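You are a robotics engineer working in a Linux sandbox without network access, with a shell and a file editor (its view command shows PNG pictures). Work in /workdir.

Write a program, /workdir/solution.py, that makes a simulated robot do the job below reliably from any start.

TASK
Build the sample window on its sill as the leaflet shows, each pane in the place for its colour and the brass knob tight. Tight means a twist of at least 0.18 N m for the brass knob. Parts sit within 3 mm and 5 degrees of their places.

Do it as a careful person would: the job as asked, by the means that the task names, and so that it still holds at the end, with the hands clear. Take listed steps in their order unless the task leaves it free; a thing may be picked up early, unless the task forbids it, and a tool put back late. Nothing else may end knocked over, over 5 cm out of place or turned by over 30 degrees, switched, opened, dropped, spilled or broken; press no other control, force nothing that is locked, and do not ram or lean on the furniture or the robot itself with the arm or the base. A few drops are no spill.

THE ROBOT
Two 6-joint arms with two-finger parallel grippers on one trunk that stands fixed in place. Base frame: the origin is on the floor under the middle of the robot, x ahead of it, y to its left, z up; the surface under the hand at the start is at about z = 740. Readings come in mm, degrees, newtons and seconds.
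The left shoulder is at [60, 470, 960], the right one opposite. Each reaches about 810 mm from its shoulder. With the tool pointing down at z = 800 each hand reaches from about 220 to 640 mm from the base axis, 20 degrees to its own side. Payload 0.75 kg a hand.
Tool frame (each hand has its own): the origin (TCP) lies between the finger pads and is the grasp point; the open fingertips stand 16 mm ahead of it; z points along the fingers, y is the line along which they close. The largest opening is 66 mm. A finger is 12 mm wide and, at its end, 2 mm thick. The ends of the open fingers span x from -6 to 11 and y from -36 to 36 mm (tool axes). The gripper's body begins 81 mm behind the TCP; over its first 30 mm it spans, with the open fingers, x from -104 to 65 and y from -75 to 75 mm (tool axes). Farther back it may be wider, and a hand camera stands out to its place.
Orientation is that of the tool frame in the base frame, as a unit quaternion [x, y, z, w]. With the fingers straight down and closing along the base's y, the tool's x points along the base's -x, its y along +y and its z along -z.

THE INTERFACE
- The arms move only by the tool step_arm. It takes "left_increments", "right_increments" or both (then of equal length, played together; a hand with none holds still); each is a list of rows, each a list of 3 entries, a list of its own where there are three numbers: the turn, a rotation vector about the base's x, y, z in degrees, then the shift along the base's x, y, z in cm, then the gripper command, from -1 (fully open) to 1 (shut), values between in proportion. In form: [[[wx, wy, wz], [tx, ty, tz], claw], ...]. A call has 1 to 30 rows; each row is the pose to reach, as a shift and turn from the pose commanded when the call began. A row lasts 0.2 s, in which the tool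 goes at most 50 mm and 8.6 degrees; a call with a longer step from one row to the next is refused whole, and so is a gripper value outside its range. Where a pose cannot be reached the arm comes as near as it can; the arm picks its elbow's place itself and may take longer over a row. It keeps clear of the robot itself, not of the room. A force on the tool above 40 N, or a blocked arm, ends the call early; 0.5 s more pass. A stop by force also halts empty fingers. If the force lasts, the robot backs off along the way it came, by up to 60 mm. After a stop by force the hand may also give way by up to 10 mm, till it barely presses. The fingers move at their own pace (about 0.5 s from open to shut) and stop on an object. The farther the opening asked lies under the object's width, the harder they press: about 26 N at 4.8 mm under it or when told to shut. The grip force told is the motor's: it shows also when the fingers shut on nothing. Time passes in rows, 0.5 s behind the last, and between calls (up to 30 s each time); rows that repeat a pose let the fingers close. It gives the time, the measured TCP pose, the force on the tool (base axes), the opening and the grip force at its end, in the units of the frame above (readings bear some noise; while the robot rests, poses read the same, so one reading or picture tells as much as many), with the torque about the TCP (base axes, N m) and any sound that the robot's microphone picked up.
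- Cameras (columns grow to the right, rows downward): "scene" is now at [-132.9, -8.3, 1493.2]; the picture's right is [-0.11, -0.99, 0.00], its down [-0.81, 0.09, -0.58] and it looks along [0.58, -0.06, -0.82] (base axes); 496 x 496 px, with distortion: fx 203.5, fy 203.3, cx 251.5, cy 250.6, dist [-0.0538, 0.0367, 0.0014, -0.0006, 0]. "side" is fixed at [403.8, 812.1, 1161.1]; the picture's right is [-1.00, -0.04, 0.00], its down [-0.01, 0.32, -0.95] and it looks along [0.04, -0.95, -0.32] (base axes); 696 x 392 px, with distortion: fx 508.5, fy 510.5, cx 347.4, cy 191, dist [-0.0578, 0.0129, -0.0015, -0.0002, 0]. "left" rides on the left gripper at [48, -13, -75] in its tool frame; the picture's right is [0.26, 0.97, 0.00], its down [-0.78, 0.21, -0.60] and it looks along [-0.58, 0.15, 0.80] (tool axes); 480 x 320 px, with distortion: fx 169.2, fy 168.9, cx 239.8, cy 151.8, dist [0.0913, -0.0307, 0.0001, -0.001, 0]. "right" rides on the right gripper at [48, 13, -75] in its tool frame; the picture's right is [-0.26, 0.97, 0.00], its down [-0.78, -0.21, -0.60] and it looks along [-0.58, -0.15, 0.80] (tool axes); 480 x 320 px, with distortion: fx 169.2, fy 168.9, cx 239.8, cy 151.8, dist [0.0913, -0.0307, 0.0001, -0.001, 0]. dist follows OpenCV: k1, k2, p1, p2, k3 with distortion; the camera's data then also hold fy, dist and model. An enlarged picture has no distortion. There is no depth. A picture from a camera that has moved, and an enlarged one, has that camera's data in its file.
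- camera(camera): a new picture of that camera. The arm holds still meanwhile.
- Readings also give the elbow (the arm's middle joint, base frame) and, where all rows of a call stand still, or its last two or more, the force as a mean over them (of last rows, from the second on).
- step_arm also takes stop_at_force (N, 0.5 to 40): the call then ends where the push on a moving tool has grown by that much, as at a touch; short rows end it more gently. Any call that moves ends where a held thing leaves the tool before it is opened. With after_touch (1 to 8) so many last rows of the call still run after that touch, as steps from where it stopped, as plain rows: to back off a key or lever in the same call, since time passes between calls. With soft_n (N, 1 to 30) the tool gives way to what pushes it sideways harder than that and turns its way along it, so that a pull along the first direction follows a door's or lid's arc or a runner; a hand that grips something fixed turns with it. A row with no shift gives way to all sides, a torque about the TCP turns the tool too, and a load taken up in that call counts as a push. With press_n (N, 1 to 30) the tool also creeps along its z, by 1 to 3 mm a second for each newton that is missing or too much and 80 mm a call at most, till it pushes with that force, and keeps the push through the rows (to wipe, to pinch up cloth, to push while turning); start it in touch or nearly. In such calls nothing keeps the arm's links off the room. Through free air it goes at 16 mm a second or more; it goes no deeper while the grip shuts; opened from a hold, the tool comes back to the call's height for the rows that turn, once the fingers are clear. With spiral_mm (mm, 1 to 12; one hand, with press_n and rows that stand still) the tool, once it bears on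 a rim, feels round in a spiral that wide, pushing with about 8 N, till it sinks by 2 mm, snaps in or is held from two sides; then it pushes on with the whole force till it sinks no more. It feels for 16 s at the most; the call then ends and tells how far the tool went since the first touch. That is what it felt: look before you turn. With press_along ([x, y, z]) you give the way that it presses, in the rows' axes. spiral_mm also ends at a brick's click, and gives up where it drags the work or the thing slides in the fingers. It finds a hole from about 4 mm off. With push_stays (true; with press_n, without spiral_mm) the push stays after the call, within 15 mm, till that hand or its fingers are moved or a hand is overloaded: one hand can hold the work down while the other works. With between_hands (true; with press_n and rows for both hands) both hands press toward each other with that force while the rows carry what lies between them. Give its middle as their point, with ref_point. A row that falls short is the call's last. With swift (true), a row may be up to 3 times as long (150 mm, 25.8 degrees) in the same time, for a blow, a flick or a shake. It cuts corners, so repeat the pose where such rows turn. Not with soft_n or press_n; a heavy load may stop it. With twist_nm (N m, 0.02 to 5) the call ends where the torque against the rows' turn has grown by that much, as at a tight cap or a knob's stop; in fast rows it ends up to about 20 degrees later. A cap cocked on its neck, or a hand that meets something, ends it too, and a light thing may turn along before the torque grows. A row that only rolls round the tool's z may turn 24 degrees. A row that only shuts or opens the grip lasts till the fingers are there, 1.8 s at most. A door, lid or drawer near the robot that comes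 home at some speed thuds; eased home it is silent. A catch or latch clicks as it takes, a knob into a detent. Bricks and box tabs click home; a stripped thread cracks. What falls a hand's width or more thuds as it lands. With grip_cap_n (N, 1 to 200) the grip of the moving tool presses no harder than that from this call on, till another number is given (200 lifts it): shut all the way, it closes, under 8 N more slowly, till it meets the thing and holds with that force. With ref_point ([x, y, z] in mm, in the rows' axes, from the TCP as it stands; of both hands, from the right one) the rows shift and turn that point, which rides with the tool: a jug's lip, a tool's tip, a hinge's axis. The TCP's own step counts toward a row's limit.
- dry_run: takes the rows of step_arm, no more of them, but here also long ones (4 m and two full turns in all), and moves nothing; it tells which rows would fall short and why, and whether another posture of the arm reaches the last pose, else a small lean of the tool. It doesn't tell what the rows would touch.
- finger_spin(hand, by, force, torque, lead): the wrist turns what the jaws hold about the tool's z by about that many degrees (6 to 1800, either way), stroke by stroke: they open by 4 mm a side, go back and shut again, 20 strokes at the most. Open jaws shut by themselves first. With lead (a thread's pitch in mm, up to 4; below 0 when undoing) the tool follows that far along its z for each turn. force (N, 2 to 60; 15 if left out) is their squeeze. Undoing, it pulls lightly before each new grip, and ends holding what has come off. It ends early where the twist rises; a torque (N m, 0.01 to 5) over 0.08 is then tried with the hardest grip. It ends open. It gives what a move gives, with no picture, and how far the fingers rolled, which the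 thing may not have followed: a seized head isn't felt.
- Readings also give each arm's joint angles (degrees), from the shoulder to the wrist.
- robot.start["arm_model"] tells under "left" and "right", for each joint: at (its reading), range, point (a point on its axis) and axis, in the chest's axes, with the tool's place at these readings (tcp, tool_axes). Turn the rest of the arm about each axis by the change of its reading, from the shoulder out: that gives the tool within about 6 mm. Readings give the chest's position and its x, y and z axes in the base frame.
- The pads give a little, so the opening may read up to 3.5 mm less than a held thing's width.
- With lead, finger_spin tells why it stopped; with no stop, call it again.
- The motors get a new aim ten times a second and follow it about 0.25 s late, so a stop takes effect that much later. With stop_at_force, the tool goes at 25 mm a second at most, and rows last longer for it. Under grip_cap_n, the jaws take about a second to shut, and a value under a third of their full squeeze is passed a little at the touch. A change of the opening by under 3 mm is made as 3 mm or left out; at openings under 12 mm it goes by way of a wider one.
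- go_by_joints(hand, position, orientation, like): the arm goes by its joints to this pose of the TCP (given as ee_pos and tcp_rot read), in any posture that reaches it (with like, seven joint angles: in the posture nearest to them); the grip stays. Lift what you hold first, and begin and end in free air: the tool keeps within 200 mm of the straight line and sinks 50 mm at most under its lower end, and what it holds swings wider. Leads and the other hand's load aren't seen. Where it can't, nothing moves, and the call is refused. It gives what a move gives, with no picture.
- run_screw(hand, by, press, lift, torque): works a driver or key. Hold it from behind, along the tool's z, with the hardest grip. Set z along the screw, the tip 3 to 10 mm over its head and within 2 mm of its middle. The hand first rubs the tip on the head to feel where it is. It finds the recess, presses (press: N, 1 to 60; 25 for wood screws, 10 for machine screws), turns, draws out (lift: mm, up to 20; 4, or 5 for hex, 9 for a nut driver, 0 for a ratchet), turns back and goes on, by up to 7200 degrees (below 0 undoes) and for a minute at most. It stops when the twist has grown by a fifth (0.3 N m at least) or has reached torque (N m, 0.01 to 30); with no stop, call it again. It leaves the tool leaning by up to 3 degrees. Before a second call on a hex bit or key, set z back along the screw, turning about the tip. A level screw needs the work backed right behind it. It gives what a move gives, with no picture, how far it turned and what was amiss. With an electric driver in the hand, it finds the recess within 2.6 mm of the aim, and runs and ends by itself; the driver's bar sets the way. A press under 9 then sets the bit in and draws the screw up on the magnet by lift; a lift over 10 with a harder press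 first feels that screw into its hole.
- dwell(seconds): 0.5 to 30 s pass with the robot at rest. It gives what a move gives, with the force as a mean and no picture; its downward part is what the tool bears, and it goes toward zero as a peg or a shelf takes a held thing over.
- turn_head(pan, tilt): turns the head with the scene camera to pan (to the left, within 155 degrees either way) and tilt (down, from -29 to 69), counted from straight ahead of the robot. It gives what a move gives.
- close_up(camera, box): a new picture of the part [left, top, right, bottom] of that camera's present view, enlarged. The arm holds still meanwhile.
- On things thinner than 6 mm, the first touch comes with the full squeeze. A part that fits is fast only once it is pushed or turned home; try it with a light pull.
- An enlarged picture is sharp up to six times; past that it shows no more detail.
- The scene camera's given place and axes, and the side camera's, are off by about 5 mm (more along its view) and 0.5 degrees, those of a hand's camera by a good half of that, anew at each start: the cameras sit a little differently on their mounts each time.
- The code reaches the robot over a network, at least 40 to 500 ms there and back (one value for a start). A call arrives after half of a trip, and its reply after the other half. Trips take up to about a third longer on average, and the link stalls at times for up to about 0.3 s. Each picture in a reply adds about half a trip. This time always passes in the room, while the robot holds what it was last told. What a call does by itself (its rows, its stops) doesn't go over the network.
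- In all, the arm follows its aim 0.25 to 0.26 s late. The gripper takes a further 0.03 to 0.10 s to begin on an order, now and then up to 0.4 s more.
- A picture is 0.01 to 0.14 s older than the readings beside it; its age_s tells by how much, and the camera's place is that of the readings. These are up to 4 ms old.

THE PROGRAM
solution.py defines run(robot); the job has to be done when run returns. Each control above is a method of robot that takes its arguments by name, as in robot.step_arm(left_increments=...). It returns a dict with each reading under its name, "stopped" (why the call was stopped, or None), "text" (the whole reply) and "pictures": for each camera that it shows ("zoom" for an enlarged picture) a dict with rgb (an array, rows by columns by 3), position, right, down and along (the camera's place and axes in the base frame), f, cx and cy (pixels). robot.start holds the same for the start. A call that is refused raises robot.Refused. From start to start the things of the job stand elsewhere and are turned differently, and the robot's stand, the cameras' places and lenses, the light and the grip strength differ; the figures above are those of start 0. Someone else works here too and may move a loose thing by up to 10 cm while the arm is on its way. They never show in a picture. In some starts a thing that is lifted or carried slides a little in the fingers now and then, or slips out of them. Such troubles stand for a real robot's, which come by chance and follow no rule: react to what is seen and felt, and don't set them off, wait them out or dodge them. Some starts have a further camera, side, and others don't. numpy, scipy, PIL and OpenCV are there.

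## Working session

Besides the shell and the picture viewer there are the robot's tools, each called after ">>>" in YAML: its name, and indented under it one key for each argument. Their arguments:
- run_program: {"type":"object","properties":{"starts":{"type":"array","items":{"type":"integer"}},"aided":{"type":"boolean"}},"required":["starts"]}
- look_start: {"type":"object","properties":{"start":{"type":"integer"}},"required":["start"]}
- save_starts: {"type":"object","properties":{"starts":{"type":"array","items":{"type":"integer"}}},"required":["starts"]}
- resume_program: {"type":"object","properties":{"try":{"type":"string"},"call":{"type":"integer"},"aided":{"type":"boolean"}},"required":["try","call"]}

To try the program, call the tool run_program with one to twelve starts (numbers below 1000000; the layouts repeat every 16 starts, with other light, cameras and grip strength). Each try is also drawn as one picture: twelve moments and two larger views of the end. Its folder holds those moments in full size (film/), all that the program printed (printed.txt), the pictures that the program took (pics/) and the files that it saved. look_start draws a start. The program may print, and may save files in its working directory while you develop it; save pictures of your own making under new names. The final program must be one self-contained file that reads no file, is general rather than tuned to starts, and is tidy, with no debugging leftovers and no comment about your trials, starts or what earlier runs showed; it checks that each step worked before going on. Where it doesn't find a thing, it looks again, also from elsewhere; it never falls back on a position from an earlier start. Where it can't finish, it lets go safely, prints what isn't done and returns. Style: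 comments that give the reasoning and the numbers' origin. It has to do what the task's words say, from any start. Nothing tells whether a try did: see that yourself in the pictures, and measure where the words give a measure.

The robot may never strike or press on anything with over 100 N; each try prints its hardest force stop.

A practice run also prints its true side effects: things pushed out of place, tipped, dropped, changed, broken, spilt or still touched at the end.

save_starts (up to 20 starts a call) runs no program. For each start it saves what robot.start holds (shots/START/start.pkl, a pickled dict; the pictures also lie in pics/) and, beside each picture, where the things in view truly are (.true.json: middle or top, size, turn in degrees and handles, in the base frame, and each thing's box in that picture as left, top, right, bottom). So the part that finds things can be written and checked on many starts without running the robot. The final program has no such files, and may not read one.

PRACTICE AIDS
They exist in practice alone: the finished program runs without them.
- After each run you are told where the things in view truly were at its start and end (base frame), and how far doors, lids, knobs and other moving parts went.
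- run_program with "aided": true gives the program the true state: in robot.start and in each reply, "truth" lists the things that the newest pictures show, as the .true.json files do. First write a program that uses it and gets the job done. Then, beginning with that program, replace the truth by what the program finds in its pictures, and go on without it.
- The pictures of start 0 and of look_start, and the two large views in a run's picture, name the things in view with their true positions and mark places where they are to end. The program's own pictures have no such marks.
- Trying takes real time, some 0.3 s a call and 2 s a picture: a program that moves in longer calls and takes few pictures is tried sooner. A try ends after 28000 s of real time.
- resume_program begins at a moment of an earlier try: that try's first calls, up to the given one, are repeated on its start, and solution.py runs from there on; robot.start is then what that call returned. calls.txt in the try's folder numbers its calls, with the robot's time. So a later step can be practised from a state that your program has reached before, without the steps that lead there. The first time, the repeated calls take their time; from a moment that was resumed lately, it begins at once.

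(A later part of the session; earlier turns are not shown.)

```bash
cd /workdir; cat src/a_base.py src/b_shapes.py
```

```text
"""Builds the sample window: posts, lower panes, bars, upper panes, head rail, knob.

The parts fit within about half a millimetre, but the arms are soft and lie degrees away from
their readings. So one filter estimates the errors of arms and cameras together with the pose of
every part, from the parts' edges in close-ups, and each move is aimed through that estimate.
Lengths are mm and angles radians unless a name or comment says degrees.
"""
import collections
import contextlib
import functools
import itertools

import cv2
import numpy as np
from scipy import ndimage
from scipy.spatial import ConvexHull
from scipy.spatial.transform import Rotation

# ---------------------------------------------------------------- rigid motions

DEG = np.pi / 180


def norm(v, axis=None):
    return np.linalg.norm(v, axis=axis)


def unit(v):
    return np.asarray(v, float) / norm(v)


def frame(place=(0, 0, 0), axes=None):
    pose = np.eye(4)
    pose[:3, 3] = place
    if axes is not None:
        pose[:3, :3] = axes
    return pose


def turn(axis, angle):
    pose = np.eye(4)
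    i, j = {'x': (1, 2), 'y': (2, 0), 'z': (0, 1)}[axis]
    pose[i, i] = pose[j, j] = np.cos(angle)
    pose[j, i] = np.sin(angle)
    pose[i, j] = -pose[j, i]
    return pose


def turns(axis, *degrees):
    return [turn(axis, angle * DEG) for angle in degrees]


ROUND = turns('z', *range(0, 360, 15))


def inv(pose):
    return frame(-pose[:3, :3].T @ pose[:3, 3], pose[:3, :3].T)


def apply(pose, points):
    return np.asarray(points, float) @ pose[:3, :3].T + pose[:3, 3]


def raised(pose, height):
    return frame((0, 0, height)) @ pose


def backed(pose, distance):
    return pose @ frame((0, 0, -distance))


def nudge(step):
    """The pose for a shift and a rotation vector."""
    return frame(step[:3], cv2.Rodrigues(np.array(step[3:], float))[0])


def gap(a, b):
    """Shift and rotation vector from pose a to pose b, in a's axes."""
    d = inv(a) @ b
    return np.r_[d[:3, 3], Rotation.from_matrix(d[:3, :3]).as_rotvec()]


def adjoint(pose):
    """Maps a small motion in the pose's own axes to the same motion about the base origin."""
    out = np.zeros((6, 6))
    out[:3, :3] = out[3:, 3:] = pose[:3, :3]
    out[:3, 3:] = np.cross(pose[:3, 3], pose[:3, :3].T).T
    return out


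def spread(shift, degrees):
    """Six standard deviations from a shift and an angle, each one number or three."""
    return np.r_[np.ones(3) * shift, np.ones(3) * degrees * DEG]


# ---------------------------------------------------------------- the arms' kinematics

# Link lengths and ranges are those of robot.start["arm_model"], whose third joint is fixed. The
# elbow's and the wrist's ranges end here 7 or 8 degrees before they are straight.
SIDES = {'left': 1, 'right': -1}
OTHER = {'left': 'right', 'right': 'left'}
UPPER_ARM, FOREARM, HAND = (59.55, 0, 300), 300, 199.74
LOWEST = np.radians([-175, -104, 18, -175, 8, -175])
HIGHEST = np.radians([175, 70, 178, 175, 126, 175])
JOINT_AXES = 'zyyzyz'
JOINT_STEPS = [frame(p) for p in ((0, 0, 0), (0, 0, 0), UPPER_ARM, (0, 0, FOREARM), (0, 0, 0), (0, 0, 0))]
TOOL_STEP = frame((0, 0, HAND))


def shoulder(hand):
    return np.array([60, 470 * SIDES[hand], 960.])


def chain(hand, q):
    """The frames behind each of the six joints, then the tool's."""
    pose, frames = frame(shoulder(hand)), []
    for step, axis, angle in zip(JOINT_STEPS, JOINT_AXES, q):
        pose = pose @ step @ turn(axis, angle)
        frames.append(pose)
    return frames + [pose @ TOOL_STEP]


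def forward(hand, q):
    return chain(hand, q)[-1]


def inverse(hand, pose):
    """Joint angles (elbow up, wrist not flipped) for a tool pose or many; NaN where too far."""
    x, y, z = (pose[..., :3, 3] - HAND * pose[..., :3, 2] - shoulder(hand)).T
    upper, skew = norm(UPPER_ARM), np.arctan2(UPPER_ARM[0], UPPER_ARM[2])
    cosine = (x * x + y * y + z * z - upper ** 2 - FOREARM ** 2) / (2 * upper * FOREARM)
    bend, waist = np.arccos(np.where(np.abs(cosine) <= 1, cosine, np.nan)), np.arctan2(y, x)
    slope = np.arctan2(np.hypot(x, y), z) + bend - np.arctan2(FOREARM * np.sin(bend), upper + FOREARM * cosine)
    # The tool's axes along the base's, then along the forearm's, which slopes that far from upright.
    x, y, z = pose[..., 0, :3].T, pose[..., 1, :3].T, pose[..., 2, :3].T
    x, y = np.cos(waist) * x + np.sin(waist) * y, np.cos(waist) * y - np.sin(waist) * x
    x, z = np.cos(slope) * x - np.sin(slope) * z, np.sin(slope) * x + np.cos(slope) * z
    return np.array([waist, slope - bend - skew, bend + skew, np.arctan2(y[2], x[2]),
                     np.arccos(np.clip(z[2], -1, 1)), np.arctan2(z[1], -z[0])]).T


def joint_room(q):
    """Angle left to the nearest end of a range, the stretched elbow or the straight wrist."""
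    return np.nan_to_num(np.minimum(q - LOWEST, HIGHEST - q).min(-1), nan=-1)


def pointing(place, heading, tilt):
    """A tool pose that leans by tilt from straight down toward the heading."""
    return frame(place) @ turn('z', heading) @ turn('y', np.pi - tilt)


# ---------------------------------------------------------------- shapes

TABLE = 740
# Rough colours under even light; only the steps between neighbouring colours are compared.
COLOURS = {'table': (105, 103, 105), 'wood': (160, 110, 68), 'white': (215, 207, 203),
           'dark': (42, 42, 45), 'hole': (70, 45, 28), 'brass': (190, 150, 60), 'bore': (45, 25, 10),
           'robot': (45, 43, 43), 'finger': (40, 38, 38), 'unknown': (120, 115, 105),
           'bronze': (120, 65, 40), 'green': (50, 140, 70), 'frosted': (205, 200, 205),
           'blue': (50, 85, 180), 'red': (180, 48, 50)}
OPACITY = {'bronze': .5, 'green': .5, 'frosted': .75, 'blue': .55}


class Solid:
    """A convex piece of one material, with its face planes and edges."""

    def __init__(self, corners, stuff):
        self.corners, self.stuff = np.array(corners, float), stuff
        hull = ConvexHull(self.corners)
        _, first = np.unique(np.round(hull.equations, 4) + 0., axis=0, return_index=True)
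        self.planes = hull.equations[np.sort(first)]
        on = (np.abs(self.corners @ self.planes[:, :3].T + self.planes[:, 3]) < 1e-3).astype(int)
        self.edges = np.argwhere(np.triu(on @ on.T >= 2, 1))
        low, high = self.corners.min(0), self.corners.max(0)
        self.middle, self.half = (low + high) / 2, (high - low) / 2


def box(xs, ys, zs, stuff):
    return Solid(list(itertools.product(xs, ys, zs)), stuff)


def loft(sections, stuff):
    """A solid through rectangles, each given as (x range, y range, z)."""
    return Solid([(x, y, z) for xs, ys, z in sections for x in xs for y in ys], stuff)


def lathe(x, profile, stuff, sides=16):
    """A round solid about the vertical through x, from (radius, z) pairs."""
    mean = 2 / (1 + np.cos(np.pi / sides))
    return Solid([(x + mean * r * np.cos(a), mean * r * np.sin(a), z)
                  for r, z in profile for a in np.arange(sides) * 2 * np.pi / sides], stuff)


def pm(size, middle=0):
    return middle - size, middle + size


# The parts' sizes were measured in close-ups. In every part x runs along the window's width,
# y through it and z up; a post's origin is its shoulder, the sill's and the blocks' their top.
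PITCH, POST, TENON, GROOVE = 124, 147, 22, 3.15
DOWEL, STUD = 14, 30


def post(core, top):
    return [box(pm(13), (GROOVE, 12), (0, POST), 'white'), box(pm(13), (-12, -GROOVE), (0, POST), 'white'),
            box(core, pm(GROOVE), (0, POST), 'white'), top,
            loft([(pm(6), pm(7.5), 0), (pm(6), pm(7.5), 2 - TENON), (pm(4), pm(5.5), -TENON)], 'wood')]


SHAPES = {
    'sill': [box(pm(170), pm(50), (-30, -27), 'dark'), box(pm(165), pm(45), (-27, 0), 'wood'),
             box(pm(PITCH), pm(GROOVE), (-1, .02), 'hole')]
    + [box(pm(6.5, x), pm(8), (-1, .02), 'hole') for x in (-PITCH, 0, PITCH)],
    'post block': [box(pm(40), pm(105), (-28, 0), 'wood')],
    'pane block': [box(pm(65), pm(100), (-20, 0), 'wood')]
    + [box(pm(58), pm(3, y), (-1, .02), 'hole') for y in (-75, -25, 25, 75)],
    'stile': post((-13, 6), lathe(0, [(4, POST), (4, POST + DOWEL - 2.7), (2.3, POST + DOWEL)], 'wood')),
    'mullion': post(pm(6), lathe(0, [(3, POST), (3, POST + STUD)], 'brass')),
    'bar': [box(pm(48.3), (3, 10), pm(8), 'white'), box(pm(48.3), (-10, -3), pm(8), 'white'),
            box(pm(48.3), pm(3), pm(4.5), 'white'),
            box((48.3, 55.5), pm(2.5), pm(4.5), 'wood'), box((-55.5, -48.3), pm(2.5), pm(4.5), 'wood')],
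    'rail': [box(pm(145), pm(14), pm(9), 'white')]
    + [lathe(x, [(r, 8), (r, 9.02)], 'hole', 8) for x, r in ((-PITCH, 4.45), (0, 3.6), (PITCH, 4.45))],
    'knob': [lathe(0, [(9.8, 0), (9.8, 3.7), (8.6, 4.9)], 'brass'), lathe(0, [(3.3, -.02), (3.3, 1)], 'bore', 8),
             lathe(0, [(7, 6), (13.9, 9.2), (13.9, 20.4), (10.5, 23.2)], 'brass')],
    'level': [box(pm(225), pm(11), (0, 52), 'red')],
    'leaflet': [loft([(pm(210), pm(96), 0), (pm(210), (73, 77), 245)], 'white')],
}
for tint in OPACITY:
    SHAPES[tint] = [loft([(pm(53), pm(2.5), -36), (pm(55.5), pm(2.5), -33.5),
                          (pm(55.5), pm(2.5), 33.5), (pm(53), pm(2.5), 36)], tint)]
TABLE_TOP = box((165, 1000), pm(750), (700, TABLE), 'table')
DECK = box((-300, 157), pm(700), (700, 883), 'robot')

# The gripper in its tool frame, measured in pictures of it; a finger's y counts from its pad.
FINGER_TIP = [((-4.2, 5.85), (-.3, 1.1), 16), ((-18.5, 14), (3.6, 19.4), -25)]
FINGER_ROOT = [((-20, 15), (3.6, 20), -25), ((-28, 26), (4, 26), -36), ((-26, 22), (5, 27), -48),
               ((-20, 20), (7, 27), -72)]
FINGER_BOXES = [((-6, 7), (0, 3.5), (11, 16)), ((-8.5, 8.5), (0, 6.5), (4, 11)), ((-12, 10.5), (0, 11), (-6, 4)),
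                ((-16, 13), (2, 16), (-16, -6)), ((-20, 16), (3, 20), (-26, -16)), ((-24, 20), (4, 23), (-30, -26)),
                ((-27, 24), (4, 25), (-34, -30)), ((-28, 26), (4, 27), (-48, -34)), ((-21, 21), (6, 27), (-72, -48))]
HAND_BODY = [box((-35, 28), pm(76), (-95, -69), 'robot'), box((-40, 25), pm(26), (-135, -95), 'robot'),
             box(pm(35), pm(35), (-225, -135), 'robot'), box((-112, -35), pm(26), (-137, -87), 'robot')]
LENS_BOX = {hand: box((25, 68), pm(16, -15 * side), (-98, -70), 'robot') for hand, side in SIDES.items()}
ARM_LINKS = {1: box((-30, 80), pm(32), (0, 320), 'robot'), 2: box(pm(32), pm(32), (-30, FOREARM), 'robot')}
FINGER_SOLIDS = [loft(FINGER_TIP, 'finger'), loft(FINGER_ROOT, 'robot')]
FINGER_BLOCKS = [box(*b, 'robot') for b in FINGER_BOXES]


def fingers(tool, opening, solids):
    """(pose, solid) of both fingers; the second is the mirror image of the first."""
    pad = frame((0, opening / 2, 0))
    return [(pose, s) for pose in (tool @ pad, tool @ np.diag([1., -1, 1, 1]) @ pad) for s in solids]


class Boxes:
    """Oriented boxes, for clearance tests."""

    def __init__(self, middle, axes, half):
        self.middle, self.axes, self.half = middle, axes, half

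    @classmethod
    def of(cls, pieces):
        pieces = [(pose, s) for pose, s in pieces if s.stuff != 'hole']
        return cls(np.array([apply(pose, s.middle) for pose, s in pieces]).reshape(-1, 3),
                   np.array([pose[:3, :3] for pose, _ in pieces]).reshape(-1, 3, 3),
                   np.array([s.half for _, s in pieces]).reshape(-1, 3))

    def at(self, pose):
        return Boxes(apply(pose, self.middle), pose[:3, :3] @ self.axes, self.half)

    def __add__(self, other):
        return Boxes(*(np.concatenate([getattr(self, k), getattr(other, k)]) for k in ('middle', 'axes', 'half')))

    def clearance(self, other, enough=40):
        """A lower bound of the distance (separating axes), negative if they overlap."""
        offset = other.middle[None] - self.middle[:, None]
        outside = np.abs(np.einsum('abi,bij->abj', offset, other.axes)) - other.half
        i, j = np.nonzero(norm(np.maximum(outside, 0), 2) - norm(self.half, 1)[:, None] < enough)
        if not len(i):
            return enough
        a, b = self.axes[i].transpose(0, 2, 1), other.axes[j].transpose(0, 2, 1)
        u, v = a[:, :, None], b[:, None]
        across = (u[..., [1, 2, 0]] * v[..., [2, 0, 1]] - u[..., [2, 0, 1]] * v[..., [1, 2, 0]]).reshape(-1, 9, 3)
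        ways = np.concatenate([a, b, across / np.maximum(norm(across, 2), 1e-3)[..., None]], 1)
        apart = (np.abs(ways @ offset[i, j][..., None]) - np.abs(ways @ self.axes[i]) @ self.half[i][..., None]
                 - np.abs(ways @ other.axes[j]) @ other.half[j][..., None])
        return min(enough, apart.max(1).min())
```

```bash
cd /workdir; cat src/f_find.py
```

```text
# ---------------------------------------------------------------- finding things

# Each material's colour against the table's, as in OPPONENTS: mean and spread of its lit and of
# its shaded faces, measured in pictures under different lights.
TONES = {'table': [((0, 0, 0), (.12, .015, .012)), ((-.3, .01, 0), (.25, .03, .02))],
         'white': [((.55, .03, .015), (.15, .03, .02)), ((-.05, .06, .01), (.3, .025, .015)),
                   ((.55, -.08, .07), (.15, .05, .04))],  # overexposed under warm light
         'wood': [((-.07, .32, .03), (.15, .04, .02)), ((-.7, .29, .02), (.25, .05, .025))],
         'brass': [((-.1, .35, .125), (.4, .07, .03))], 'red': [((-.4, .45, -.25), (.45, .12, .06))],
         'bronze': [((-.35, .3, .03), (.15, .12, .025))], 'green': [((-.22, .08, .18), (.15, .12, .03))],
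         'blue': [((-.15, -.18, -.06), (.13, .1, .03))], 'frosted': [((.33, .025, 0), (.1, .025, .015))],
         'dark': [((-1, .1, .01), (.45, .15, .03))], 'bore': [((-1.5, .5, .03), (.4, .22, .06))]}
TONES['glass'] = [mode for tint in OPACITY for mode in TONES[tint]]
ANY_TONE = .1  # density of a colour that belongs to none of them (print, glints, edges)
# Heights of the things' origins over the table as they stand on it.
STANDING = {'leaflet': 0, 'level': 0, 'sill': 30, 'post block': 28, 'pane block': 20, 'rail': 9, 'bar': 8, 'knob': 0}
SLOTS = {'post block': [frame((0, y, 0)) for y in (-70, 0, 70)],
         'pane block': [frame((0, y, 21)) for y in (-75, -25, 25, 75)]}
LOADS = {'post block': ('near stile', 'mullion', 'far stile'), 'pane block': tuple(OPACITY)}
# What is seen of the pane block is mostly its panes, in any order; the posts differ by their pins.
GUISES = {**SHAPES, 'leaflet': [loft([(pm(210), (-96, -95), 0), (pm(210), (73, 74), 245)], 'white')],
          'post block': SHAPES['post block'] + [box(pm(13), pm(12, y), (0, POST), 'white') for y in (-70, 0, 70)],
          'pane block': [box(pm(65), (-100, -75), (-20, 0), 'wood')]
          + [box(pm(55), pm(2.5, y), (0, 57), 'glass') for y in (-75, -25, 25, 75)]
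          + [box(pm(5, x), (-75, 100), (-20, 0), 'wood') for x in (-60, 60)]}
MARKS = {**SHAPES, 'stile': SHAPES['stile'][3:4], 'mullion': SHAPES['mullion'][3:4]}
# The sides on which a fallen part's colours are looked for, and the turns of it that only its edges tell apart.
FALLS = {'knob': turns('x', 0), 'bar': turns('x', 0), 'rail': turns('x', 0), 'stile': turns('y', 90, -90),
         'mullion': turns('y', 90, -90), **{tint: turns('x', 90, 45, -45) for tint in OPACITY}}
SPINS = {'stile': turns('z', 90, 180, 270), 'mullion': turns('z', 90), 'bar': turns('x', 90), 'rail': turns('x', 90, 180, 270)}


def lying(name, side):
    """The pose in which a part, turned onto this side, lies on z = 0 with its middle over the origin."""
    return frame(-np.r_[apply(side, middle_of(name))[:2], apply(side, corners_of(name))[:, 2].min()]) @ side


def foot_of(name, pose):
    """The point under a part's middle, as low as the part reaches."""
    return np.r_[apply(pose, middle_of(name))[:2], apply(pose, corners_of(name))[:, 2].min()]


def spins(name, pose):
    return [pose] + [pose @ spin for spin in SPINS.get(PARTS[name], [])]


def rests_like(name, pose):
    """Guesses (see Finder.reconsider) at a fallen part: its spins, each resting at the same height."""
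    for spun in spins(name, pose):
        rest = frame(foot_of(name, pose)) @ lying(name, frame(axes=spun[:3, :3]))
        sizes = spread((3, 3, .6), (.6, .6, 3)) if np.abs(rest[2, :3]).max() > .999 else spread(3, 3)  # flat, or leaning
        yield None, rest, sizes, inv(rest) @ frame(apply(rest, middle_of(name)))


class Skin:
    """Points spread evenly over a shape's outer faces, with normals, materials and area each."""

    def __init__(self, solids, count):
        rng, solids = np.random.default_rng(0), [s for s in solids if s.stuff in TONES]
        hulls = [ConvexHull(s.corners) for s in solids]
        triangles = np.vstack([h.points[h.simplices] for h in hulls])
        owners = np.concatenate([[list(TONES).index(s.stuff)] * len(h.simplices) for s, h in zip(solids, hulls)])
        areas = norm(np.cross(triangles[:, 1] - triangles[:, 0], triangles[:, 2] - triangles[:, 0]), 1) / 2
        k = np.searchsorted(np.cumsum(areas), (np.arange(count) + .5) / count * areas.sum())
        points = (rng.dirichlet(np.ones(3), count)[..., None] * triangles[k]).sum(1)
        normals = np.vstack([h.equations[:, :3] for h in hulls])[k]
        outer = ~np.any([(np.c_[points + .5 * normals, np.ones(count)] @ s.planes.T < 0).all(1) for s in solids], 0)
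        self.points, self.normals, self.stuffs, self.area = points[outer], normals[outer], owners[k][outer], areas.sum() / count


class Sight:
    """A picture held against the known scene: how much likelier each pixel is for each material."""

    def __init__(self, world, picture, fine):
        self.picture = picture
        self.shrink = shrink = 1 if fine or picture['f'] < 400 else 2
        self.camera = world.camera(picture['camera'], picture['joints'])[0]
        self.size = np.array(picture['rgb'].shape[1::-1]) // shrink
        small = cv2.resize(picture['rgb'].astype(np.float32), tuple(self.size.tolist()), interpolation=cv2.INTER_AREA)
        self.ways = rays(picture, self.camera, (np.indices(self.size[::-1]).reshape(2, -1).T[:, ::-1] + .5) * shrink - .5)
        scene = world.scene(picture)
        self.depth, piece = cast(scene, self.camera[:3, 3], self.ways)[:2]
        known = np.array([list(TONES).index(s.stuff if s.stuff in TONES else 'dark') for _, _, s in scene] + [-1])[piece]
        tones = np.log(small.reshape(-1, 3) + 6) @ OPPONENTS
        # The table fills most of where it is expected, so its median gives exposure and cast.
        self.usable = (known == 0).sum() > 300
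        tones -= np.median(tones[known == 0], 0) if self.usable else 0
        self.brightness = tones[:, 0]
        densities = [sum(np.exp(-.5 * (((tones - mean) / size) ** 2).sum(1)) / np.prod(size) for mean, size in modes)
                     / len(modes) / (2 * np.pi) ** 1.5 for modes in TONES.values()]
        self.likely = np.log1p(np.array(densities, np.float32) / ANY_TONE)
        self.gain = self.likely - np.where(known < 0, 3, self.likely[known, np.arange(len(known))])
        self.beyond = known < 0

    def index(self, points):
        """The pixel of each point, and whether it shows there: in view and behind nothing known."""
        pixels = np.floor((project(self.picture, self.camera, points) + .5) / self.shrink)
        shown = ((pixels >= 0) & (pixels < self.size)).all(-1)
        index = np.where(shown, pixels[..., 1] * self.size[0] + pixels[..., 0], 0).astype(int)
        return index, shown & (norm(points - self.camera[:3, 3], -1) < self.depth[index] + 12)

    def groove(self, pose):
        """How much darker a post at this pose is where its groove should be, on top and down the side."""
        facing = apply(inv(pose), self.camera[:3, 3])[0] > 100
        line = np.array([(10, 0, POST)] * 2 + [(13, 0, z) for z in (110, 120, 130, 140) if facing])
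        index, shown = self.index(apply(pose, line + np.array([(0, -7.5, 0), (0, 0, 0), (0, 7.5, 0)])[:, None]))
        return ((.5, -1, .5) @ self.brightness[index] - .2) @ shown.all(0)

    def trace(self, name, poses):
        """A small part's gain at each of some poses close together, over some 1000 rays round it."""
        eye, solids = self.camera[:3, 3], SHAPES[PARTS[name]]
        way = apply(poses[0], middle_of(name)) - eye
        near = np.flatnonzero((self.ways @ way > np.sqrt(way @ way - 24 ** 2)) & (self.depth > norm(way) - 12))
        near, stuffs = near[::len(near) // 1000 + 1], np.array([list(TONES).index(s.stuff) for s in solids])
        pieces = np.array([cast([(name, pose, s) for s in solids], eye, self.ways[near])[1] for pose in poses])
        return (self.gain[stuffs[pieces], near] * (pieces >= 0)).sum(1)

    def hints(self, stuff, height):
        """Where pixels of this material that nothing known explains meet a level plane."""
        chosen = (self.gain[stuff] > 2) & (self.ways[:, 2] < -.1) & (~self.beyond | (height > TABLE + 100))
        along = (height - self.camera[2, 3]) / self.ways[chosen, 2]
        return (self.camera[:3, 3] + along[:, None] * self.ways[chosen])[along < self.depth[chosen] + 12]


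def judge(sights, skin, poses):
    """For a thing at each pose: its gain summed over its solid angle, that angle, and the share shown."""
    if len(poses) > 500:
        return np.hstack([judge(sights, skin, poses[k:k + 500]) for k in range(0, len(poses), 500)])
    axes, sums, views = poses[:, :3, :3].transpose(0, 2, 1), 0, 0
    points, normals = skin.points @ axes + poses[:, None, :3, 3], skin.normals @ axes
    for sight in sights:
        back = sight.camera[:3, 3] - points
        index, shown = sight.index(points)
        distance = norm(back, 2)
        facing = np.maximum((normals * back).sum(2), 0) / distance * shown
        angle = facing * skin.area / distance ** 2
        sums = sums + np.array([angle * sight.gain[skin.stuffs, index], angle, facing / len(skin.points)])
        views = views + (facing > 0)
    return (sums / np.maximum(views, 1)).sum(2) if sights else np.zeros((3, len(poses)))


def first_of_each(cells):
    return np.sort(np.unique(cells, axis=0, return_index=True)[1])


class Finder:
    """Finds things by the colours that they would give the pictures; the edge fit then refines."""

    def __init__(self, world):
        self.world = world

    def sights(self, pictures, fine=False):
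        return [s for s in (Sight(self.world, p, fine) for p in pictures) if s.usable]

    def table(self, pictures):
        """Measures the table top as the largest patch of its colour, and notes spots free on it."""
        cells = np.stack(np.meshgrid(np.arange(170, 1200, 10), np.arange(-900, 901, 10), [TABLE], indexing='ij'), -1)[:, :, 0]
        bare = np.zeros(cells.shape[:2], bool)
        for sight in self.sights(pictures):
            index, shown = sight.index(cells)
            bare |= shown & (sight.likely[0, index] > 6.5)
        patches = ndimage.label(ndimage.binary_opening(bare, np.ones((3, 3))))[0]
        top = patches == 1 + np.bincount(patches.ravel(), minlength=2)[1:].argmax()
        if top.sum() < 1000:
            raise Setback('the table is not in sight')
        xs, ys = cells[top.sum(1) > 20, 0, 0], cells[0, top.sum(0) > 15, 1]
        self.world.table = box((xs[0], xs[-1]), (ys[0], ys[-1]), (TABLE - 20, TABLE), 'table')
        spots = cells[::3, ::4][ndimage.binary_erosion(top, np.ones((5, 5)))[::3, ::4], :2]
        self.world.free_spots = sorted(spots[norm(spots - (300, 0), 1) < 350], key=lambda p: norm(p - (300, 0)))

    def relief(self):
        """A map, in 2 mm cells, of the height of the table and of what stands on it."""
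        heights = np.full((600, 900), TABLE, np.float32)
        names = [n for n, carrier in self.world.carrier.items() if carrier not in SIDES and n != 'leaflet']
        for corners in sorted((apply(pose, s.corners) for _, pose, s in self.world.pieces(names)), key=lambda c: c[:, 2].max()):
            cells = np.round(corners[:, 1::-1] / 2 + (450, 0)).astype(np.int32)
            cv2.fillConvexPoly(heights, cv2.convexHull(cells), float(corners[:, 2].max()))
        return ndimage.grey_erosion(heights, 3)

    def search(self, name, pictures, rests, guise, ghosts=(), fallen=False, leaning=False):
        """(gain, pose) of an unknown thing for each rest in which something is like it, the best first.

        rests: the ways that it may lie, each within a quarter turn; guise: its (pose, solid) pieces;
        ghosts: poses at which it only seemed to be; fallen, leaning: it may lie, or lean, on other things.
        """
        rng, sights, solids = self.world.rng, self.sights(pictures), [Solid(apply(p, s.corners), s.stuff) for p, s in guise]
        rough, fine, found, table = Skin(solids, 150), Skin(solids, 700), [], self.world.table
        stuff, relief = np.bincount(rough.stuffs).argmax(), self.relief()
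        outline = np.vstack([rough.points] + [s.corners for s in solids])

        def settled(states, rest):
            """Poses for states (place on the table, yaw, two angles of lean), and how well each is propped."""
            poses = np.tile(np.eye(4), (len(states), 1, 1))
            poses[:, :3, :3] = Rotation.from_euler('ZYX', states[:, 2:]).as_matrix()
            poses[:, :2, 3], poses[:, 2, 3] = states[:, :2], TABLE
            poses = poses @ rest
            if not fallen:
                return poses, 1
            points = outline @ poses[:, :3, :3].transpose(0, 2, 1) + poses[:, None, :3, 3]
            cells = np.clip(points[..., :2] / 2 + (.5, 450.5), 0, np.subtract(relief.shape, 1)).astype(int)
            gaps = points[..., 2] - relief[cells[..., 0], cells[..., 1]]
            poses[:, 2, 3] -= gaps.min(1)
            # A thing at rest touches down on every side of its middle.
            halves = apply(rest, outline)[:, :2].T
            tottering = np.max([gaps[:, half > 3].min(1) for half in (*halves, *-halves)], 0) - gaps.min(1)
            return poses, np.exp(-tottering / 25)

        # The leaflet's white margin would pass for a bar, so the obstacles' feet are shunned as well.
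        shunned = [(pose, s.half[:2] + 35 * (not fallen)) for _, pose, s in self.world.pieces(OBSTACLES & set(self.world.carrier))]
        shunned += [(pose, 40) for pose in ghosts]

        def allowed(states):
            places = np.c_[states[:, :2], np.full(len(states), TABLE)]
            good = (np.abs(places - table.middle)[:, :2] < table.half[:2] + 5).all(1)
            for pose, half in shunned:
                good &= (np.abs(apply(inv(pose), places)[:, :2]) > half).any(1)
            return states[good]

        for rest in rests:
            points = apply(rest, rough.points[rough.stuffs == stuff])
            length, height = np.ptp(points, axis=0).max(), TABLE + points[:, 2].mean()
            hints = np.vstack([np.zeros((0, 3))] + [s.hints(stuff, height + up) for s in sights for up in (0, 25)[:1 + fallen]])
            hints = rng.permutation(allowed(hints[:, :2]))
            hints = hints[first_of_each(hints // (length / 20 + 3))][:500]
            if not len(hints):
                continue
            turning = name != 'knob'  # it is round
            wobble = np.r_[1, 1, max(.6 * DEG, 2 / length) * np.array([turning, leaning, leaning])]
            states = np.array([(*p, yaw * DEG, 0, 0) for p in hints for yaw in (range(-85, 90, 10) if turning else [0])])
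            for size in np.repeat((12, 8, 5, 3, 2, 1.5, 1, 0), 1 + 2 * leaning):
                poses, propped = settled(states, rest)
                states = states[np.argsort(-judge(sights, rough if size > 4 else fine, poses)[0] * propped ** (size < 8))]
                best = states[first_of_each(states / (1, 1, DEG, DEG, DEG) // (2 * size + .1))[:30]]
                states = allowed(np.vstack([best, np.repeat(best, 10, 0) + rng.normal(size=(10 * len(best), 5)) * size * wobble]))
            poses, propped = settled(best[:1], rest)
            gain, angle, share = judge(sights, fine, poses)[:, 0]
            print('   search', name, round(gain / (angle + 1e-9), 1), round(share, 2))
            # Things in plain view gain 3 to 6 a pixel, and show a quarter of their skin.
            if gain > 1.8 * angle and share > .08:
                found.append((gain * np.mean(propped), poses[0]))
        return sorted(found, key=lambda f: -f[0])

    def find(self, names, pictures):
        """Enters in the estimate those of these unknown things that the pictures show standing.

        The one that explains most goes first, so that no small thing is seen in a large one.
        """
        gains, ghosts = {name: np.inf for name in names if PARTS[name] in STANDING}, {name: [] for name in names}
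        while gains:
            name = max(gains, key=gains.get)
            # Half a turn changes no thing's look, so its own y is taken to point away from the robot.
            rests = [frame((0, 0, STANDING[PARTS[name]])) @ turn('z', -np.pi / 2)]
            found = self.search(name, pictures, rests, [(np.eye(4), s) for s in GUISES[PARTS[name]]], ghosts[name])
            gains[name], pose = found[0] if found else (0, None)
            if pose is None or gains[name] == max(gains.values()):
                ghosts[name].append(pose)
                if pose is None or self.enter(name, pose, pictures) or len(ghosts[name]) > 2:
                    del gains[name]

    def lock_on(self, hand, looks):
        """Fits an arm's errors, still degrees wide, to its first looks (lists of pictures).

        The fingers are fitted to all looks at once, as a dark background misleads in a single one.
        The first look may lock on wrong edges too. Then under 0.55 of all edges match, else over
        0.6, so the fit is begun from each look in turn.
        """
        world, now, results = self.world, self.world.joints[hand], []
        world.absorb(sum(looks, []), [hand])
        before = world.snapshot()
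        for first in range(len(looks)):
            world.restore(before)
            shares = []
            for pictures in looks[first:] + looks[:first]:
                world.moved(hand, pictures[0]['joints'][hand])
                seen = world.absorb(pictures, set(world.carrier) - OBSTACLES).values()
                shares.append(sum(m.count * m.share for m in seen) / max(1, sum(m.count for m in seen)))
            world.moved(hand, now)
            results.append((np.mean(shares), world.snapshot()))
            print('   lock', hand, np.array(shares))
            if min(shares) > .58 and np.mean(shares) > .67:
                break
        world.restore(max(results, key=lambda r: r[0])[1])

    def reconsider(self, name, pictures, guesses, favour=1.06):
        """Tries other poses of a part against pictures, and enters the best unless the present one is.

        A guess is the arguments of World.put. Gives the winner's Match.
        """
        world, before, results = self.world, self.world.snapshot(), []
        for guess in [None] * (name in world.carrier) + guesses:
            if guess:
                world.put(name, *guess)
            match = world.absorb(pictures)[name]
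            results.append((match.score * (1 if guess else favour), match, guess and (guess[0], world.relative[name], *guess[2:])))
            world.restore(before)
        print('   reconsider', name, ' '.join('%.1f(%d %.2f)' % (r[0], *r[1][:2]) for r in results))
        _, match, guess = max(results, key=lambda r: r[0], default=(0, Match(), None))
        if guess:
            world.put(name, *guess)
        return match

    @contextlib.contextmanager
    def without(self, name):
        """Leaves a part out of the estimate for a while, so that its pixels count as unexplained."""
        before = self.world.snapshot()
        if name in self.world.carrier:
            self.world.forget(name)
        yield
        self.world.restore(before)

    def lies(self, name, pictures):
        """The poses, flat and leaning, at which the colours of a fallen part fit the pictures best."""
        rests, guise = [lying(name, side) for side in FALLS[PARTS[name]]], [(np.eye(4), s) for s in SHAPES[PARTS[name]]]
        with self.without(name):
            found = [f for leaning in {False, name != 'knob'} for f in self.search(name, pictures, rests, guise, (), True, leaning)]
        found.sort(key=lambda f: -f[0])
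        return [pose for gain, pose in found if gain > .6 * found[0][0]]

    def poise(self, pose, pictures):
        """How a fallen knob lies near a pose, by its outline and its bore; brass glints, so its edges mislead."""
        with self.without('knob'):
            sights = self.sights(pictures, True)

        def rest(state):
            return frame(foot_of('knob', pose) + (*state[:2], 0)) @ lying('knob', turn('z', state[2]) @ turn('y', state[3]))

        # It rests on its foot, its side or its top, unless it leans on something; that is less likely.
        states = np.array([(0, 0, heading * DEG, tilt * DEG) for tilt in (0, 45, 90, 135, 180)
                           for heading in range(0, 360, 30 if tilt % 180 else 360)])
        for size, count in (3, 38), (2, 38), (2, 20), (1.5, 12), (1, 8), (1, 6), (.5, 4), (.5, 3), (.3, 2):
            states = states[:count]
            leans = np.abs(np.sin(2 * states[:, 3])) > 1e-6
            steps = self.world.rng.normal(size=(max(6, 80 // count), count, 4)) * size * (1, 1, 6 * DEG, 6 * DEG)
            steps[0], steps[:, ~leans, 3] = 0, 0
            tries = states + steps
            gains = sum((s.trace('knob', [rest(t) for t in tries.reshape(-1, 4)]) for s in sights), np.zeros(tries.size // 4))
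            gains = gains.reshape(-1, count) * np.where(leans, .97, 1)
            states = tries[gains.argmax(0), range(count)][np.argsort(-gains.max(0))]
            if count == 8: print('   poise', ' '.join('%.0f(%.0f %.0f)' % (g, *s[2:] / DEG) for g, s in zip(-np.sort(-gains.max(0)), states)))
        best = rest(states[0])
        swing = Rotation.align_vectors(best[:3, 2], pose[:3, 2])[0].as_matrix()  # so that it keeps its spin
        return frame(best[:3, 3], swing @ pose[:3, :3])

    def stayed(self, name, pictures):
        """Fits the estimate to pictures, and tells whether a thing on the table is where it was.

        Its colours may show it elsewhere; then the place where more of its edges match is kept.
        """
        world, was = self.world, self.world.pose(name)
        if name in world.fallen:
            self.reconsider(name, pictures, list(rests_like(name, was)))
        before, here = world.snapshot(), world.pose(name)
        count, share, _ = world.absorb(pictures)[name]
        kept = world.snapshot()
        guise = [(inv(world.pose(name)) @ pose, s) for _, pose, s in world.pieces([name, *world.load_of(name)])]
        world.forget(name)
        found = self.search(name, pictures, [frame((0, 0, here[2, 3] - TABLE), here[:3, :3])], guise)
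        if not found and count > 10 and share < .45:
            if name == 'sill' or name in LOADS:  # too large to be lost, so merely hidden
                world.restore(before)
            return False
        for _, pose in found:
            world.restore(before)
            self.stand(name, pose)
            if world.absorb(pictures)[name].share > max(share + .06, .45):
                print('   MOVED', name, share, gap(was, world.pose(name)) / spread(1, 1))
                kept = world.snapshot()
        world.restore(kept)
        return norm(gap(was, world.pose(name)) / spread(8, 10 if name == 'knob' else 6)) < 1

    def stand(self, name, pose):
        """Enters a thing as lying on the table, which leaves only its place and yaw in doubt."""
        self.world.put(name, None, pose, np.full(6, 1e-3))
        self.world.loosen(name, spread((4, 4, .4), (.15, .15, 3)), frame(axes=pose[:3, :3].T))

    def enter(self, name, pose, pictures):
        """Fits a found thing's edges, or, if they are not there, drops it again and gives False."""
        world, before = self.world, self.world.snapshot()
        self.stand(name, pose)
        if name in LOADS:
            self.load(name, pictures)
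        elif name in OBSTACLES:
            world.absorb(pictures, [name])
        elif world.absorb(pictures)[name].share < (.4 if name == 'knob' else .55):
            print('   dropped', name)
            world.restore(before)
        return name in world.carrier

    def load(self, block, pictures):
        """Tells which part stands in which of a block's slots, and which way the stiles' grooves face."""
        world, names, slots, sights = self.world, LOADS[block], SLOTS[block], self.sights(pictures, True)
        gains = np.array([judge(sights, Skin(MARKS[PARTS[n]], 500), world.pose(block) @ np.array(slots))[0] for n in names])
        order = max(itertools.permutations(range(len(slots))), key=lambda o: gains[range(len(names)), o].sum())
        for name, k in zip(names, order):
            world.put(name, block, slots[k], spread((.6, .6, .3), (.7, .7, 1)))
        world.absorb(pictures)
        sights = self.sights(pictures, True)
        for name in set(names) & set(STILES):
            print('   groove',np.array([sum(s.groove(world.pose(name) @ way) for s in sights) for way in turns('z', 0, 180)]))
            way = max(turns('z', 0, 180), key=lambda way: sum(s.groove(world.pose(name) @ way) for s in sights))
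            world.put(name, block, world.relative[name] @ way, spread((.6, .6, .3), (.7, .7, 1)))
```

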